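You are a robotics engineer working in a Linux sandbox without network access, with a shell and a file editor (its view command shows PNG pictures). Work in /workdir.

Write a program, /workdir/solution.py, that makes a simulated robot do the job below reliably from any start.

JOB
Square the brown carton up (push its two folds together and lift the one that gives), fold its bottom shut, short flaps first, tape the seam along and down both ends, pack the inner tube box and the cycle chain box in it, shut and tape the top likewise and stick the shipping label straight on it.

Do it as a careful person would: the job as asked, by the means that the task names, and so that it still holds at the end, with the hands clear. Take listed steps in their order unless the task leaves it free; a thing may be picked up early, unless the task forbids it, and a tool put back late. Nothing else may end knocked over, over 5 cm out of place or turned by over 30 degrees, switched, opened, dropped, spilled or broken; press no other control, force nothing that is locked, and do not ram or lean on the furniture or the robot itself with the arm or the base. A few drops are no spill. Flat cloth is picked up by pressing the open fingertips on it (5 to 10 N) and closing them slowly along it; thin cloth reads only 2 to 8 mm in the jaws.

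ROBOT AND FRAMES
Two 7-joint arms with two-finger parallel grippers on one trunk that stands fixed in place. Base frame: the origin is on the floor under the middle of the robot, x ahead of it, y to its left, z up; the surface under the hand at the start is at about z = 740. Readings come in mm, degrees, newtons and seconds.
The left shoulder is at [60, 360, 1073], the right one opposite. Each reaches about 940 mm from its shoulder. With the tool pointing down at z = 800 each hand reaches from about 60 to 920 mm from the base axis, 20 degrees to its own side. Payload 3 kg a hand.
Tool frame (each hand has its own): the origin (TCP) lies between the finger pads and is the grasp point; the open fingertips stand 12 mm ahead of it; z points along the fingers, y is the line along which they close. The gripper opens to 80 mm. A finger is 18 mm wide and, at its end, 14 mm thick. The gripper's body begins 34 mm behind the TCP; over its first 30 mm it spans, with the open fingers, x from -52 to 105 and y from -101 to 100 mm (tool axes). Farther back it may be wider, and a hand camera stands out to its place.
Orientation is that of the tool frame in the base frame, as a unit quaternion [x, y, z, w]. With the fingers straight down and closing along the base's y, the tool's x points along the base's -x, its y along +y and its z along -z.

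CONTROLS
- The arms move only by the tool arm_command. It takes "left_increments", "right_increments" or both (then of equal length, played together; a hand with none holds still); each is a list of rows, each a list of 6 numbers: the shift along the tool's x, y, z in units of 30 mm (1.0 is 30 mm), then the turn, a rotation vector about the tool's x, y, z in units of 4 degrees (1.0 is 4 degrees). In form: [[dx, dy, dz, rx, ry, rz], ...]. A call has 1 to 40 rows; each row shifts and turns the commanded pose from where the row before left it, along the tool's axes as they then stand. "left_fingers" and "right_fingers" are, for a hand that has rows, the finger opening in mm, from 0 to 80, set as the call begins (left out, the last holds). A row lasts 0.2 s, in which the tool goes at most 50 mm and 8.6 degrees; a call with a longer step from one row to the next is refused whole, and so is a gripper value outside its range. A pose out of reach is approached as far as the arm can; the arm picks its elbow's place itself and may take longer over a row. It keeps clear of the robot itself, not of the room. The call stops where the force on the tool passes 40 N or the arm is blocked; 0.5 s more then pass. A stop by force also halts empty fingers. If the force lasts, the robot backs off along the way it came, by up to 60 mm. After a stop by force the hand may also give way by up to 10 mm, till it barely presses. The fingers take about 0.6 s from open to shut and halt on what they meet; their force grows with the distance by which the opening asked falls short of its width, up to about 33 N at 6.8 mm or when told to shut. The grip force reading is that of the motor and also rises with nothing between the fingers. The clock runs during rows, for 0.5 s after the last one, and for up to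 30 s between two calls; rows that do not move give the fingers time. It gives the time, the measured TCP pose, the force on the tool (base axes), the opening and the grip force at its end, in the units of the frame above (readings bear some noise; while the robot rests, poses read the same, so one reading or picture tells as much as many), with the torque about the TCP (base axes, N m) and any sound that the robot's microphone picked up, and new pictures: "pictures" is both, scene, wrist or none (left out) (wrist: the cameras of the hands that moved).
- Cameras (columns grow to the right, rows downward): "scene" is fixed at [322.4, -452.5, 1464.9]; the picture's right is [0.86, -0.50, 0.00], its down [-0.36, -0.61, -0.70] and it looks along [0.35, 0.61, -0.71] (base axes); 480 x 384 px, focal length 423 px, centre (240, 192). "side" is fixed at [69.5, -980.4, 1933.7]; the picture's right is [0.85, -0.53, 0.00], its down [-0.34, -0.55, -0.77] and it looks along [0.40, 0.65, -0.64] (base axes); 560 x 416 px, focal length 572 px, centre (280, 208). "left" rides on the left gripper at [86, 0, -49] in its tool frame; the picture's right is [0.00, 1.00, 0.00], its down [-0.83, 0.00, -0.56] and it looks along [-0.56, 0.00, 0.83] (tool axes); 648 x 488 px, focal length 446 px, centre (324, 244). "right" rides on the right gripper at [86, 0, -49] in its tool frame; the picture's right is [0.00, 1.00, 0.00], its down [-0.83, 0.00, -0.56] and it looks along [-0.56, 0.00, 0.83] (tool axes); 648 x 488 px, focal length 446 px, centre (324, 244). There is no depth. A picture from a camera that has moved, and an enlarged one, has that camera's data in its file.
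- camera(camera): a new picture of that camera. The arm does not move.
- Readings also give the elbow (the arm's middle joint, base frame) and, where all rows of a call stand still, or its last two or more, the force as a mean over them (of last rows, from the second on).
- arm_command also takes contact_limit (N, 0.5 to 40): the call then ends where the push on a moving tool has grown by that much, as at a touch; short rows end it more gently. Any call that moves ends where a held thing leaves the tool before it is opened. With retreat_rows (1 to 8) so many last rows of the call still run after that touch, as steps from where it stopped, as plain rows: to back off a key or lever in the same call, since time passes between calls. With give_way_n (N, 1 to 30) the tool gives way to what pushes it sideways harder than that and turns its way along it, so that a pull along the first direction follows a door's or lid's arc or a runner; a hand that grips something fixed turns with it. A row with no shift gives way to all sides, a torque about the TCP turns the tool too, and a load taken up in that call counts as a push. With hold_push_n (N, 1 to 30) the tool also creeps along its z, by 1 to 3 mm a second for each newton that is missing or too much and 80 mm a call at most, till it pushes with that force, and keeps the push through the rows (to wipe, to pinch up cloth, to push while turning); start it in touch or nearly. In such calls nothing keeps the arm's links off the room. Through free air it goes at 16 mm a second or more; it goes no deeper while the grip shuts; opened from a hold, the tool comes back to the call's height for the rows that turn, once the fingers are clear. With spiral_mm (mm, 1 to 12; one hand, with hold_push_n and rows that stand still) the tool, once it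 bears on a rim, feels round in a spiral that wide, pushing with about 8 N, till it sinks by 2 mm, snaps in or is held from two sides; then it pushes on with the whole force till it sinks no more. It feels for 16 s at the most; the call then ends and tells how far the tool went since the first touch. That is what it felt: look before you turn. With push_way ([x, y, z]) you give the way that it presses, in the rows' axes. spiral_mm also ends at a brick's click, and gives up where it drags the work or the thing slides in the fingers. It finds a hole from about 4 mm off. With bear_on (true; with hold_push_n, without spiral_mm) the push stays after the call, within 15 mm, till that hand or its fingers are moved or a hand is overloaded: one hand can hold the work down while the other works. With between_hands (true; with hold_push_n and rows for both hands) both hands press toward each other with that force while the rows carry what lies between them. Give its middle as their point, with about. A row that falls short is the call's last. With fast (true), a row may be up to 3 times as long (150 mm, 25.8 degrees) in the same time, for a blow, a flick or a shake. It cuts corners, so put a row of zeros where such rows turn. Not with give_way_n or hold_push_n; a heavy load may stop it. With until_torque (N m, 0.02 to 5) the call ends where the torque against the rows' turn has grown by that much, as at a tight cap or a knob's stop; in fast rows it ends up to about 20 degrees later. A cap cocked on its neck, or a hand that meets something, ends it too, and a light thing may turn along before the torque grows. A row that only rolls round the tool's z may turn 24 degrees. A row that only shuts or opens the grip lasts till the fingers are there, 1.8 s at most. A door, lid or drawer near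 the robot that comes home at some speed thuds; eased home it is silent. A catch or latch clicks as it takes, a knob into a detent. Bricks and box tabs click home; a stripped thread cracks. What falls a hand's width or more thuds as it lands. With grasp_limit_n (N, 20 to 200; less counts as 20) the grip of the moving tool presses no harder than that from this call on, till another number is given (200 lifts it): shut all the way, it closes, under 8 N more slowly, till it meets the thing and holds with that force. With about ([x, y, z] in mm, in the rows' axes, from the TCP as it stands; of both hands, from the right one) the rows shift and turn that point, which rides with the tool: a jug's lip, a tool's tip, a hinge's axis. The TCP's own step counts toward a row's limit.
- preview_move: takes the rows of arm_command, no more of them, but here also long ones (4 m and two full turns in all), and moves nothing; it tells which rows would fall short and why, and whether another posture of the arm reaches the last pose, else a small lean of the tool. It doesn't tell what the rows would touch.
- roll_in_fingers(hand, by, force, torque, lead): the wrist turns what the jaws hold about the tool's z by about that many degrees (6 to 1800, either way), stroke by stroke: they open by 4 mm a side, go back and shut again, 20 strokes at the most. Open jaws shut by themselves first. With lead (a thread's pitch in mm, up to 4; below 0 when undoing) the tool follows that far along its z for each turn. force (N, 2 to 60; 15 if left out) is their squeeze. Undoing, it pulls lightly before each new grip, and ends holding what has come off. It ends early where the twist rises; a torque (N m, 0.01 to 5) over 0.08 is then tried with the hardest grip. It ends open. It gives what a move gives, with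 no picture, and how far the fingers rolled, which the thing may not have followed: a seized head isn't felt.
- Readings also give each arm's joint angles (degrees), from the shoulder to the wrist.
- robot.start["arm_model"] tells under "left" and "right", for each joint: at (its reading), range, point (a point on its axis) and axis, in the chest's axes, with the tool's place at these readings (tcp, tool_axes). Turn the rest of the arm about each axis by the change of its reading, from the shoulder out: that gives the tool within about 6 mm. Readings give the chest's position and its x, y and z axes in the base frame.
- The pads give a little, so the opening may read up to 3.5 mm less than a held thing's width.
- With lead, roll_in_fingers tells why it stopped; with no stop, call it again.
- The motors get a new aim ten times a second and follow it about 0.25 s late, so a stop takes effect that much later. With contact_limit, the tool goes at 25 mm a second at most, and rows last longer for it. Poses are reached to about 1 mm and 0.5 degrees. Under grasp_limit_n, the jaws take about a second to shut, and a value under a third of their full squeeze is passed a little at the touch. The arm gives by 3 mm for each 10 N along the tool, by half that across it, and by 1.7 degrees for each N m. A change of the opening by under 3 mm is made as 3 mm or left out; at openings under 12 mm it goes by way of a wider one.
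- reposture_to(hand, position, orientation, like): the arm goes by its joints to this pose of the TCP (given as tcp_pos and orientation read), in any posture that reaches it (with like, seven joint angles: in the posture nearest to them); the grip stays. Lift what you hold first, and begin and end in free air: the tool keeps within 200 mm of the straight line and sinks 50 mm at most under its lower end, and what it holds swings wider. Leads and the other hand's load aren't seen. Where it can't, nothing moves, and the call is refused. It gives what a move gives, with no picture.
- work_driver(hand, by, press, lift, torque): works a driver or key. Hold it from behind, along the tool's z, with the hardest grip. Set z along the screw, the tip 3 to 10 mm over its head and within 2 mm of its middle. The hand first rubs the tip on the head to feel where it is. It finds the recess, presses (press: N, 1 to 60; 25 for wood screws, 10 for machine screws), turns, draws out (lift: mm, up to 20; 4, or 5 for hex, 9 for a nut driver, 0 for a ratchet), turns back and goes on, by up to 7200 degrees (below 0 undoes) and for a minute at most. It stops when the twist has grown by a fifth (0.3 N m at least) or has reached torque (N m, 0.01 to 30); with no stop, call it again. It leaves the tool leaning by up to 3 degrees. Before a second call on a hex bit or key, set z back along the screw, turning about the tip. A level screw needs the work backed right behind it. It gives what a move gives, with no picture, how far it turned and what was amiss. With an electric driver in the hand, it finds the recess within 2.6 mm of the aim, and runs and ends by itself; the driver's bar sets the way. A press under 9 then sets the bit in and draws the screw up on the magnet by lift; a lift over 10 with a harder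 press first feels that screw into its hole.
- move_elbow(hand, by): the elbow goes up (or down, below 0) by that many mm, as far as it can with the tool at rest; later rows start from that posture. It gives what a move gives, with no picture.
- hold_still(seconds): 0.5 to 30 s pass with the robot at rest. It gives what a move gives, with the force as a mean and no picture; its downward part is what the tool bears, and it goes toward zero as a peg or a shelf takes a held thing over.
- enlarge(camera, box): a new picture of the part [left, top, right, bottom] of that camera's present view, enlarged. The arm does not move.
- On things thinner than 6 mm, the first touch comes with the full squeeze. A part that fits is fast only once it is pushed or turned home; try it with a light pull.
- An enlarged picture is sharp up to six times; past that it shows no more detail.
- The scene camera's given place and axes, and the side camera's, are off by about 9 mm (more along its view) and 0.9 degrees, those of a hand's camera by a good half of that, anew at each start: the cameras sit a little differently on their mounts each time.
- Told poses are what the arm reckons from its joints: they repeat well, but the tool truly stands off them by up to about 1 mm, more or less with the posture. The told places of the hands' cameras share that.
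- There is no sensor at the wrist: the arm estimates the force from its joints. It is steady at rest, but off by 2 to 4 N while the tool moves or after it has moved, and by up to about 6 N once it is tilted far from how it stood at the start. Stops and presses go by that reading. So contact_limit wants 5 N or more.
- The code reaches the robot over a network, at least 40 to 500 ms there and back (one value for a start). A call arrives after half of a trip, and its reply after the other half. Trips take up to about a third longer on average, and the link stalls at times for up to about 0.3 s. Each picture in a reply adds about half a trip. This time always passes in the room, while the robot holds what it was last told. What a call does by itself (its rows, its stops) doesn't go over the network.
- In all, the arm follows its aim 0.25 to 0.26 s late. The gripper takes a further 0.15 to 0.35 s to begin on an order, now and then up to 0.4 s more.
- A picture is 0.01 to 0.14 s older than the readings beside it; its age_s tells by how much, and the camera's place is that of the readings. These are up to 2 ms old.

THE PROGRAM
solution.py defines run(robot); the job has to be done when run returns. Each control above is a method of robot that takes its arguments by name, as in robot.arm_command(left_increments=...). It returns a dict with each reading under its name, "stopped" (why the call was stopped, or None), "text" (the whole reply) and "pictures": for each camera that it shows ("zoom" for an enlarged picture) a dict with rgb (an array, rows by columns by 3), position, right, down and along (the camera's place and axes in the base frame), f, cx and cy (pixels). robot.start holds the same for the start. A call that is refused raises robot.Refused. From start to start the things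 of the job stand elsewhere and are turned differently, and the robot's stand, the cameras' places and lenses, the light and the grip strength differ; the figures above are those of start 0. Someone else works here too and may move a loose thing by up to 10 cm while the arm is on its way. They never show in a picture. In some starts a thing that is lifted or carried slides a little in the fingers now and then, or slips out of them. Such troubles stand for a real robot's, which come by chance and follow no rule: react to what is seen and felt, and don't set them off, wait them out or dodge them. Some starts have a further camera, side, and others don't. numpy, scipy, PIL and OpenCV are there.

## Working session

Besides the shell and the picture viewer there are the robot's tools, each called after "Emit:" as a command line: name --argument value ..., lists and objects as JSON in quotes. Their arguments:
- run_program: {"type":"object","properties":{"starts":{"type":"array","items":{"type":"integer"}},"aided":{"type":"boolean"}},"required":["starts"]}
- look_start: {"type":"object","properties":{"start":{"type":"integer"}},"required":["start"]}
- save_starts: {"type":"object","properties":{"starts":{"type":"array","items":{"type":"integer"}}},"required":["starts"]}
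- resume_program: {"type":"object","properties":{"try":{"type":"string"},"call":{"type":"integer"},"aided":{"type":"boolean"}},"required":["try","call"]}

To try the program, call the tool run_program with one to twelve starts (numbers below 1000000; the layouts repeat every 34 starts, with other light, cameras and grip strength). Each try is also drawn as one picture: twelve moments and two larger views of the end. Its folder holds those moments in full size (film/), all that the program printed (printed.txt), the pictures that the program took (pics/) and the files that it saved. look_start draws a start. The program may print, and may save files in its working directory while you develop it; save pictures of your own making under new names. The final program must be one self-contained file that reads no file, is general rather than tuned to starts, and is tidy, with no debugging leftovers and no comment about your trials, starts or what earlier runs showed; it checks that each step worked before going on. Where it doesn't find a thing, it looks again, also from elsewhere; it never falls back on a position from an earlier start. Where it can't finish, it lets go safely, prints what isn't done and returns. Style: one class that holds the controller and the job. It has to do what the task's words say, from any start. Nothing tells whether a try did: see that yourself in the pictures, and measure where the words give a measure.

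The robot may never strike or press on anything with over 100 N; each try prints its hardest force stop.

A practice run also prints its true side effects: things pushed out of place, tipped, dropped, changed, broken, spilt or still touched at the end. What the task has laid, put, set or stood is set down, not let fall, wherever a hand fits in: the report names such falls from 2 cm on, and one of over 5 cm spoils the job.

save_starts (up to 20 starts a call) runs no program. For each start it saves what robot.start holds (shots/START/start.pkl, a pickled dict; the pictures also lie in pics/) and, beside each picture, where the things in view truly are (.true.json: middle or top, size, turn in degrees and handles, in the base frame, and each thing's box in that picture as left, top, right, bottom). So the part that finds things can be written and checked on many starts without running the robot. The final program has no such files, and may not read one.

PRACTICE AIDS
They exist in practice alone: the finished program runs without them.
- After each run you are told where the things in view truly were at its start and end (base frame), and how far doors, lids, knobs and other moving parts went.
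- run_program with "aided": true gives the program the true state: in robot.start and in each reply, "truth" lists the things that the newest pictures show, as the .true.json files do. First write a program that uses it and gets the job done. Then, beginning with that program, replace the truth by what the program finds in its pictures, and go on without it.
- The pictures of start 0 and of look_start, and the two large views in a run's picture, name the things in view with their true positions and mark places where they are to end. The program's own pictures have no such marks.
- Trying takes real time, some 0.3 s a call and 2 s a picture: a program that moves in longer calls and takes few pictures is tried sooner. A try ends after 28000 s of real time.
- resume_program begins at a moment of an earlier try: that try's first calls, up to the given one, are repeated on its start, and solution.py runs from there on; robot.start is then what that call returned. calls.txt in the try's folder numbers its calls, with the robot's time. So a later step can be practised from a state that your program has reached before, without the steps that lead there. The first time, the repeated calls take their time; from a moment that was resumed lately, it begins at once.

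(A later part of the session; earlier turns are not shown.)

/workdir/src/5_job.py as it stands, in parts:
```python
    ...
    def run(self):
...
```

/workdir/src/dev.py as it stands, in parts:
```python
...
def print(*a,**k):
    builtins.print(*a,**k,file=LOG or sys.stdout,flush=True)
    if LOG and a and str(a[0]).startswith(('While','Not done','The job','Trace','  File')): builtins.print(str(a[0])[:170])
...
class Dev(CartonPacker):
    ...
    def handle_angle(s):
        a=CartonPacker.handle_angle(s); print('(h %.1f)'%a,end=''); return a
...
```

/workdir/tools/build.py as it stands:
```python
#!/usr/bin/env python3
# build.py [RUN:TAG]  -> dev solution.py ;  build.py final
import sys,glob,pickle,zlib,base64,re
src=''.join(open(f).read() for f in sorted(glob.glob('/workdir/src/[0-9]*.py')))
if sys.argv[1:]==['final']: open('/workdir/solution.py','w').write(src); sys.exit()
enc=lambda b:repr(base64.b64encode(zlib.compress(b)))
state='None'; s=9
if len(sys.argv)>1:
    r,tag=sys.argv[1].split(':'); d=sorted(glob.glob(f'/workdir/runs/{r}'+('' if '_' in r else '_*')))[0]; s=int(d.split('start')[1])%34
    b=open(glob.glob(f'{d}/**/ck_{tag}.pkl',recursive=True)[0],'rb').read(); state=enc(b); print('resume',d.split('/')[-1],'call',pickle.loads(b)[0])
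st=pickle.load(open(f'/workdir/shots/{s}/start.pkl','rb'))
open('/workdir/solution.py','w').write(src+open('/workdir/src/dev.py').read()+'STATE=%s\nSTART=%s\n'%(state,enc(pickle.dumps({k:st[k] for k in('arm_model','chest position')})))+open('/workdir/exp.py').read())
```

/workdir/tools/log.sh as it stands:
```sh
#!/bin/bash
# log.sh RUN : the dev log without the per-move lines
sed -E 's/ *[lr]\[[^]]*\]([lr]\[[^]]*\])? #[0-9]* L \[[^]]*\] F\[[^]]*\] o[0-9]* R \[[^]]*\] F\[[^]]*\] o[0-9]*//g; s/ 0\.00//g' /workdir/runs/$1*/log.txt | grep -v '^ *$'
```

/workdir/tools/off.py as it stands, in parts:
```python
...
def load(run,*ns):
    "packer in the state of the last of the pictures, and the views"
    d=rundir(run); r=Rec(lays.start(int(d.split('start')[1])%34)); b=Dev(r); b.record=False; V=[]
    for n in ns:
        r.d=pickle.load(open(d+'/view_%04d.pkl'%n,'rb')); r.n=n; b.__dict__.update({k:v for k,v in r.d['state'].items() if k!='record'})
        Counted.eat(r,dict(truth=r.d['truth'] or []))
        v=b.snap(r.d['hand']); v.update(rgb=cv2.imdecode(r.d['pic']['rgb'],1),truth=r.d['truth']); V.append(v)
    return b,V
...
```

Emit:
resume_program --try "091_start95" --call 1004 --aided true

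```text
start 95: the program ran to its end; ended at 2085 s after 24 calls; force stops 0; side effects: none; picture: runs/096_start95/film.png
truly, at the start (base frame, mm): inner tube box middle [775.0, -56.0, 764.0], turned -166.0 degrees; brown carton inside top [640.0, -344.0, 818.0], turned -127.0 degrees; cycle chain box middle [641.0, -112.0, 756.0], turned 58.0 degrees; shipping label middle [841.0, -168.0, 815.0], turned -136.0 degrees; brown carton back bottom flap middle [514.0, -437.0, 751.0], turned to 0.0 degrees (shut 90.0, open 0.0); brown carton right bottom flap middle [496.0, -467.0, 744.0], turned to -0.0 degrees (shut 90.0, open 0.0); brown carton back wall middle [581.0, -488.0, 751.0], turned to 178.0 degrees (shut 90.0, open 0.0); brown carton right wall middle [559.0, -516.0, 744.0], turned to 2.0 degrees (shut 90.0, open 0.0); brown carton front bottom flap middle [604.0, -317.0, 742.0], turned to 0.0 degrees (shut 90.0, open 0.0); brown carton left bottom flap middle [629.0, -292.0, 748.0], turned to 0.0 degrees (shut 90.0, open 0.0); red tape gun middle [367.0, -625.0, 769.0], turned -40.0 degrees; brown carton back top flap middle [647.0, -538.0, 751.0], turned to 0.0 degrees (shut 90.0, open 0.0); brown carton left wall middle [692.0, -340.0, 748.0], turned to 2.0 degrees (shut 90.0, open 0.0); brown carton right top flap middle [623.0, -564.0, 744.0], turned to -0.0 degrees (shut 90.0, open 0.0); brown carton front top flap middle [738.0, -419.0, 742.0], turned to 0.0 degrees (shut 90.0, open 0.0); brown carton left top flap middle [756.0, -388.0, 748.0], turned to 0.0 degrees (shut 90.0, open 0.0)
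truly, at the end (base frame, mm): brown carton middle [577.0, -389.0, 787.0], turned 173.0 degrees; inner tube box middle [625.0, -314.0, 771.0], turned 82.0 degrees; cycle chain box middle [554.0, -309.0, 762.0], turned -97.0 degrees; shipping label middle [841.0, -168.0, 815.0], turned -136.0 degrees; red tape gun middle [363.0, -632.0, 769.0], turned -37.0 degrees; hub cone middle [228.0, -745.0, 747.0], turned -135.0 degrees; axle nut middle [281.0, -798.0, 744.0], turned -135.0 degrees; brown carton back top flap middle [587.0, -266.0, 856.0], turned to 53.0 degrees (shut 90.0, open 0.0); brown carton right top flap middle [511.0, -301.0, 830.0], turned to 88.7 degrees (shut 90.0, open 0.0); ball ring middle [225.0, -854.0, 750.0], turned -135.0 degrees; brown carton back wall middle [591.0, -235.0, 787.0], turned to 92.4 degrees (shut 90.0, open 0.0); brown carton right wall middle [473.0, -298.0, 787.0], turned to 87.6 degrees (shut 90.0, open 0.0); brown carton front top flap middle [581.0, -359.0, 856.0], turned to 52.1 degrees (shut 90.0, open 0.0); brown carton left top flap middle [657.0, -323.0, 830.0], turned to 88.7 degrees (shut 90.0, open 0.0)
truly, parts that move: brown carton back bottom flap turns from 90 (shut) to 0 (open) degrees: 0 at the start, 0 to 0 on the way, 0 at the end; brown carton right bottom flap turns from 90 (shut) to 0 (open) degrees: -0 at the start, -0 to -0 on the way, -0 at the end; brown carton back wall turns from 90 (shut) to 0 (open) degrees: 178 at the start, 92.4 to 178 on the way, 92.4 at the end; brown carton right wall turns from 90 (shut) to 0 (open) degrees: 2 at the start, 2 to 87.6 on the way, 87.6 at the end; brown carton front bottom flap turns from 90 (shut) to 0 (open) degrees: 0 at the start, 0 to 90 on the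 way, 90 at the end; brown carton left bottom flap turns from 90 (shut) to 0 (open) degrees: 0 at the start, 0 to 0 on the way, 0 at the end; brown carton back top flap turns from 90 (shut) to 0 (open) degrees: 0 at the start, 0 to 53 on the way, 53 at the end; brown carton left wall turns from 90 (shut) to 0 (open) degrees: 2 at the start, 2 to 87.6 on the way, 87.6 at the end
== taping the top #1004 t2043 cpu0
<tape  [ 1.9 -0.2] 0.8>  take the tape gun: 0/1 score 18 #1012 {112/114}(h 5.5) #1022 L [ 453  -89 1107] F[1 1 0] o44 R [ 333 -622  770] F[ 2  1 -2] o22
(gun [ -2.7  -0.3 -10. ])(h 18.5)   !stop #1025 L [ 453  -89 1107] F[2 0 1] o44 R [ 332 -622  838] F[ 2  0 -1] o0
[] [ 50.2  -0.3  -2.  117.9   3.9  47.9 -14. ] [ 34.7 -56.9 -98.6 157.4 -93.8  49.2  51.9]
  File "solution.py", line 422, in play
    self.move(**step)
    ~~~~~~~~~^^^^^^^^
  File "solution.py", line 1904, in move
    try: CartonPacker.move(s,**k)
         ~~~~~~~~~~~~~~~~~^^^^^^^
  File "solution.py", line 389, in move
    raise RuntimeError("a move fell short: %s" % (stopped or "out of reach"))
RuntimeError: a move fell short: stopped in row 5 (right hand): the held thing left the tool; the commanded pose is now the measured one

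 #1027 L [ 453  -89 1107] F[1 0 1] o44 R [ 325 -616 1004] F[ 2  1 -1] o20
joint angles: [17.5, -64.4, -62.4, 158.4, -62.5, 66.8, 38.1]
right_elbow: [-174.0, -510.0, 1244.0]
right joints allow a turn about the tool's z of: [170.0, -250.0]
chest position: [0.0, -0.1, 1073.0]
chest axes: [[1.0, 0.0, 0.0], [0.0, 1.0, 0.0], [0.0, 0.0, 1.0]]
stops so far: 4, the hardest at 80 N
```

```bash
cd /workdir && cat > exp.py <<'E'
LOUD=True
def main(b):
    ns=b.next_step
    def spy():
        r=ns()
        if 'label' in r[0] or b.tries>3: raise KeyboardInterrupt
        return r
    b.next_step=spy
    b.run()
E
python3 tools/build.py 091_start95:1004
```

```text
resume 091_start95 call 1004
```

Emit:
resume_program --try "091_start95" --call 1004 --aided true

```text
start 95: the program ran to its end; ended at 2296 s after 153 calls; force stops 0; side effects: none; picture: runs/097_start95/film.png
truly, at the start (base frame, mm): inner tube box middle [775.0, -56.0, 764.0], turned -166.0 degrees; brown carton inside top [640.0, -344.0, 818.0], turned -127.0 degrees; cycle chain box middle [641.0, -112.0, 756.0], turned 58.0 degrees; shipping label middle [841.0, -168.0, 815.0], turned -136.0 degrees; brown carton back bottom flap middle [514.0, -437.0, 751.0], turned to 0.0 degrees (shut 90.0, open 0.0); brown carton right bottom flap middle [496.0, -467.0, 744.0], turned to -0.0 degrees (shut 90.0, open 0.0); brown carton back wall middle [581.0, -488.0, 751.0], turned to 178.0 degrees (shut 90.0, open 0.0); brown carton right wall middle [559.0, -516.0, 744.0], turned to 2.0 degrees (shut 90.0, open 0.0); brown carton front bottom flap middle [604.0, -317.0, 742.0], turned to 0.0 degrees (shut 90.0, open 0.0); brown carton left bottom flap middle [629.0, -292.0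, 748.0], turned to 0.0 degrees (shut 90.0, open 0.0); red tape gun middle [367.0, -625.0, 769.0], turned -40.0 degrees; brown carton back top flap middle [647.0, -538.0, 751.0], turned to 0.0 degrees (shut 90.0, open 0.0); brown carton left wall middle [692.0, -340.0, 748.0], turned to 2.0 degrees (shut 90.0, open 0.0); brown carton right top flap middle [623.0, -564.0, 744.0], turned to -0.0 degrees (shut 90.0, open 0.0); brown carton front top flap middle [738.0, -419.0, 742.0], turned to 0.0 degrees (shut 90.0, open 0.0); brown carton left top flap middle [756.0, -388.0, 748.0], turned to 0.0 degrees (shut 90.0, open 0.0)
truly, at the end (base frame, mm): brown carton middle [578.0, -389.0, 787.0], turned 173.0 degrees; inner tube box middle [625.0, -314.0, 771.0], turned 82.0 degrees; cycle chain box middle [555.0, -310.0, 762.0], turned -97.0 degrees; shipping label middle [841.0, -168.0, 815.0], turned -136.0 degrees; brown carton left top flap middle [658.0, -323.0, 829.0], turned to 90.0 degrees (shut 90.0, open 0.0); brown carton back top flap middle [587.0, -274.0, 833.0], turned to 90.3 degrees (shut 90.0, open 0.0); brown carton right top flap middle [512.0, -302.0, 829.0], turned to 90.0 degrees (shut 90.0, open 0.0); brown carton front top flap middle [583.0, -351.0, 833.0], turned to 90.3 degrees (shut 90.0, open 0.0); brown carton left wall middle [696.0, -327.0, 787.0], turned to 87.6 degrees (shut 90.0, open 0.0); brown carton back wall middle [592.0, -236.0, 787.0], turned to 92.4 degrees (shut 90.0, open 0.0); brown carton right wall middle [474.0, -298.0, 787.0], turned to 87.6 degrees (shut 90.0, open 0.0); carton leaflet middle [796.0, -650.0, 873.0], turned -142.0 degrees; brown carton front bottom flap middle [583.0, -351.0, 742.0], turned to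 90.0 degrees (shut 90.0, open 0.0)
truly, parts that move: brown carton back bottom flap turns from 90 (shut) to 0 (open) degrees: 0 at the start, 0 to 0 on the way, 0 at the end; brown carton right bottom flap turns from 90 (shut) to 0 (open) degrees: -0 at the start, -0 to -0 on the way, -0 at the end; brown carton back wall turns from 90 (shut) to 0 (open) degrees: 178 at the start, 92.4 to 178 on the way, 92.4 at the end; brown carton right wall turns from 90 (shut) to 0 (open) degrees: 2 at the start, 2 to 87.6 on the way, 87.6 at the end; brown carton front bottom flap turns from 90 (shut) to 0 (open) degrees: 0 at the start, 0 to 90 on the way, 90 at the end; brown carton left bottom flap turns from 90 (shut) to 0 (open) degrees: 0 at the start, 0 to 0 on the way, 0 at the end; brown carton back top flap turns from 90 (shut) to 0 (open) degrees: 0 at the start, 0 to 90.3 on the way, 90.3 at the end; brown carton left wall turns from 90 (shut) to 0 (open) degrees: 2 at the start, 2 to 87.6 on the way, 87.6 at the end
== taping the top #1004 t2043 cpu0
<tape  [ 1.8 -0.5] 0.8>  take the tape gun: 0/1 score 18 #1012 {113/114}(h 5.5)  tape the seam: 2/9 score 6 #1059 (gun [ -3.2  -0.2 -12.1])(h 20.3)  straighten the gun: 1/8 score 16 #1073   tape the seam: 2/9 score 7 #1089 (gun [ 0.7  0.  -0.2])(h 5.6){271/275}[l 16.4>18.3 +2mm o-1.5](rip1)[r 3.6>3.6 +0mm o+0.6](rip1)(rip1)(rip1)[r 11.7>11.7 +0mm o+0.1](rip1)(rip5)(rip1)[l 22.1>22.1 +0mm o+0.1](rip1)[r 6.3>6.3 +0mm o+0.9](rip2 snap1)(rip1)(snap1)  put the tape gun back: 0/1 score 18 #1130 {109/118}
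    C q0.93 standing (586,-312|82.6) sh 92 [84 87 90 90]  err [-0.9 -0.2 -0.2] lw=88 rw=88 #1142
== inspecting the top's tape #1142 t2273 cpu5
 0.18/-0.00 0.11/0.05 -0.01/0.19 -0.14/0.28 0.60/-0.10 0.56/-0.10 0.48/-0.14 0.48/-0.14 0.50/-0.15 0.47/-0.09 0.63/-0.04 0.63/-0.02
    C q0.87 standing (585,-313|82.0) sh 93 [90 90 90 90]  err [-0.1  0.1 -0.2] lw=88 rw=88 #1157
== taking the label #1157 t2296 cpu5
```

```bash
cd /workdir
tools/log.sh 091_start54 | sed -n '/packing the inner/,/folding the top/p' | cut -c1-260
```

```text
== packing the inner tube box #321 t690 cpu162
<inner [-1.  -1.4] -0.5>  pack the inner tube box: 27/112 score 14 #328 {78/85}While packing the inner tube box, the left hand is empty; looking again.
<inner tube box?>
    C q0.92 standing (600,-24|-14.4) sh 93 [0 1 0 1]  err [-0.4  1.6 -0.2] lw=88 #343
== packing the inner tube box #343 t730 cpu164
<inner [-0.5 -2.2] -0.8>  pack the inner tube box: 3/112 score 20 #353 {114/114}
    C q0.93 standing (600,-23|-14.3) sh 93 [0 1 1 0]  err [-0.9  1.5 -0.2] lw=88 #373
== packing the cycle chain box #373 t779 cpu167
<cycle [-1.4  0.1] 0.2>  drag the cycle chain box: 241/288 score 13 #380 {76/76}[l 6.0>8.9 +1mm o+0.0]   !stop #388 L [666 437 787] F[-1 -1  0] o12 R [ 728 -246 1115] F[2 1 0] o40
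[] [ 27.8  41.4 -30.7 124.1  10.3   2.2  40.5] [ -18.2   30.8   33.5   73.8   -2.4   84.6 -107.5]
While packing the cycle chain box, a move fell short: stopped in row 2 (left hand): the force on the tool passed its limit at 40 N (the readings are from after the stop); the commanded pose is now the measured one; looking again.
    C q0.94 standing (600,-24|-14.3) sh 92 [1 0 1 0]  err [-0.8  1.7 -0.2] lw=88 #395
== packing the cycle chain box #395 t812 cpu172
<cycle [-1.1 -0.2] -0.0>  drag the cycle chain box: 241/288 score 13 #406 {76/76}[l 6.7>9.2 +1mm o+0.0]
    C q0.96 standing (600,-24|-14.4) sh 92 [1 1 1 1]  err [-0.7  1.7 -0.2] lw=88 rw=88 #421
== packing the cycle chain box #421 t852 cpu178
<cycle [-1.3  0.2] -0.7>  pack the cycle chain box: 14/56 score 20 #431 {105/105}(thud1)
    C q0.97 standing (600,-23|-14.3) sh 93 [1 1 1 0]  err [-1.   1.6 -0.2] lw=88 #452
== folding the top's short flaps #452 t903 cpu181
```

```bash
cd /workdir && sed -n 326,340p runs/091_start54/calls.txt; sed -n 380,392p runs/091_start54/calls.txt; ls runs/091_start54 | grep view | sed 's/view_//;s/.pkl//' | awk '$1>320 && $1<425' | tr '\n' ' '; python3 - <<'E'
import pickle,glob,numpy as np
for f in sorted(glob.glob('/workdir/runs/091_start54/view_0[34]*.pkl')):
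    d=pickle.load(open(f,'rb'))
    if 320<d['n']<425:
        print(d['n'],d['hand'],[(t['name'][:5],t['centre'],t['yaw'],t.get('tilt')) for t in d['truth'] or [] if 'box' in t['name']])
E
```

```text
326 698.0 s hold_still
327 698.0 s camera
328 701.6 s reposture_to
329 702.7 s hold_still
330 702.8 s camera
331 704.2 s arm_command
332 707.0 s arm_command
333 711.2 s arm_command
334 714.1 s arm_command
335 717.9 s arm_command
336 720.0 s reposture_to
337 722.0 s reposture_to
338 724.5 s reposture_to
339 727.8 s reposture_to
340 728.8 s hold_still
380 791.7 s reposture_to
381 792.8 s hold_still
382 792.8 s camera
383 794.2 s arm_command
384 796.2 s arm_command
385 797.3 s arm_command
386 798.7 s arm_command
387 799.5 s arm_command
388 800.3 s arm_command
389 803.3 s arm_command
390 807.0 s arm_command
391 809.2 s reposture_to
392 810.4 s hold_still
0321 0324 0327 0330 0341 0343 0346 0349 0352 0355 0365 0371 0373 0376 0379 0382 0393 0395 0398 0401 0405 0408 0419 0421 0424 321 right [('inner', [694.0, 325.0, 764.0], 107.0, 0), ('cycle', [670.0, 443.0, 756.0], 164.0, 0)]
324 left [('inner', [694.0, 325.0, 764.0], 107.0, 0), ('cycle', [670.0, 443.0, 756.0], 164.0, 0)]
327 left [('inner', [694.0, 325.0, 764.0], 107.0, 0), ('cycle', [670.0, 443.0, 756.0], 164.0, 0)]
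330 left [('inner', [694.0, 325.0, 764.0], 107.0, 0), ('cycle', [670.0, 443.0, 756.0], 164.0, 0)]
341 left [('inner', [622.0, 303.0, 764.0], 106.0, 0), ('cycle', [670.0, 443.0, 756.0], 164.0, 0)]
343 right [('inner', [622.0, 303.0, 764.0], 106.0, 0), ('cycle', [670.0, 443.0, 756.0], 164.0, 0)]
346 left [('inner', [622.0, 303.0, 764.0], 106.0, 0), ('cycle', [670.0, 443.0, 756.0], 164.0, 0)]
349 left [('inner', [622.0, 303.0, 764.0], 106.0, 0), ('cycle', [670.0, 443.0, 756.0], 164.0, 0)]
352 left [('inner', [622.0, 303.0, 764.0], 106.0, 0), ('cycle', [670.0, 443.0, 756.0], 164.0, 0)]
355 left [('inner', [622.0, 303.0, 764.0], 106.0, 0), ('cycle', [670.0, 443.0, 756.0], 164.0, 0)]
365 left [('inner', [591.0, -54.0, 771.0], -16.0, 7), ('cycle', [670.0, 443.0, 756.0], 164.0, 0)]
371 left [('inner', [591.0, -54.0, 771.0], -16.0, 7), ('cycle', [670.0, 443.0, 756.0], 164.0, 0)]
373 right [('inner', [591.0, -54.0, 771.0], -16.0, 7), ('cycle', [670.0, 443.0, 756.0], 164.0, 0)]
376 left [('inner', [591.0, -54.0, 771.0], -16.0, 7), ('cycle', [670.0, 443.0, 756.0], 164.0, 0)]
379 left [('inner', [591.0, -54.0, 771.0], -16.0, 7), ('cycle', [670.0, 443.0, 756.0], 164.0, 0)]
382 left [('inner', [591.0, -54.0, 771.0], -16.0, 7), ('cycle', [670.0, 443.0, 756.0], 164.0, 0)]
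393 left [('inner', [591.0, -54.0, 771.0], -16.0, 7), ('cycle', [671.0, 443.0, 756.0], 164.0, 0)]
395 right [('inner', [591.0, -54.0, 771.0], -16.0, 7), ('cycle', [671.0, 443.0, 756.0], 164.0, 0)]
398 left [('inner', [591.0, -54.0, 771.0], -16.0, 7), ('cycle', [671.0, 443.0, 756.0], 164.0, 0)]
401 left [('inner', [591.0, -54.0, 771.0], -16.0, 7), ('cycle', [671.0, 443.0, 756.0], 164.0, 0)]
405 left [('inner', [591.0, -54.0, 771.0], -16.0, 7), ('cycle', [671.0, 443.0, 756.0], 164.0, 0)]
408 left [('inner', [591.0, -54.0, 771.0], -16.0, 7), ('cycle', [671.0, 443.0, 756.0], 164.0, 0)]
419 left [('inner', [591.0, -54.0, 771.0], -16.0, 7), ('cycle', [608.0, 340.0, 756.0], -178.0, 0)]
421 right [('inner', [591.0, -54.0, 771.0], -16.0, 7), ('cycle', [608.0, 340.0, 756.0], -178.0, 0)]
424 left [('inner', [591.0, -54.0, 771.0], -16.0, 7), ('cycle', [608.0, 340.0, 756.0], -178.0, 0)]
```

```bash
cd /workdir && printf 'def main(b):\n    b.run()\n' > exp.py && python3 tools/build.py
```

```text
(no output)
```

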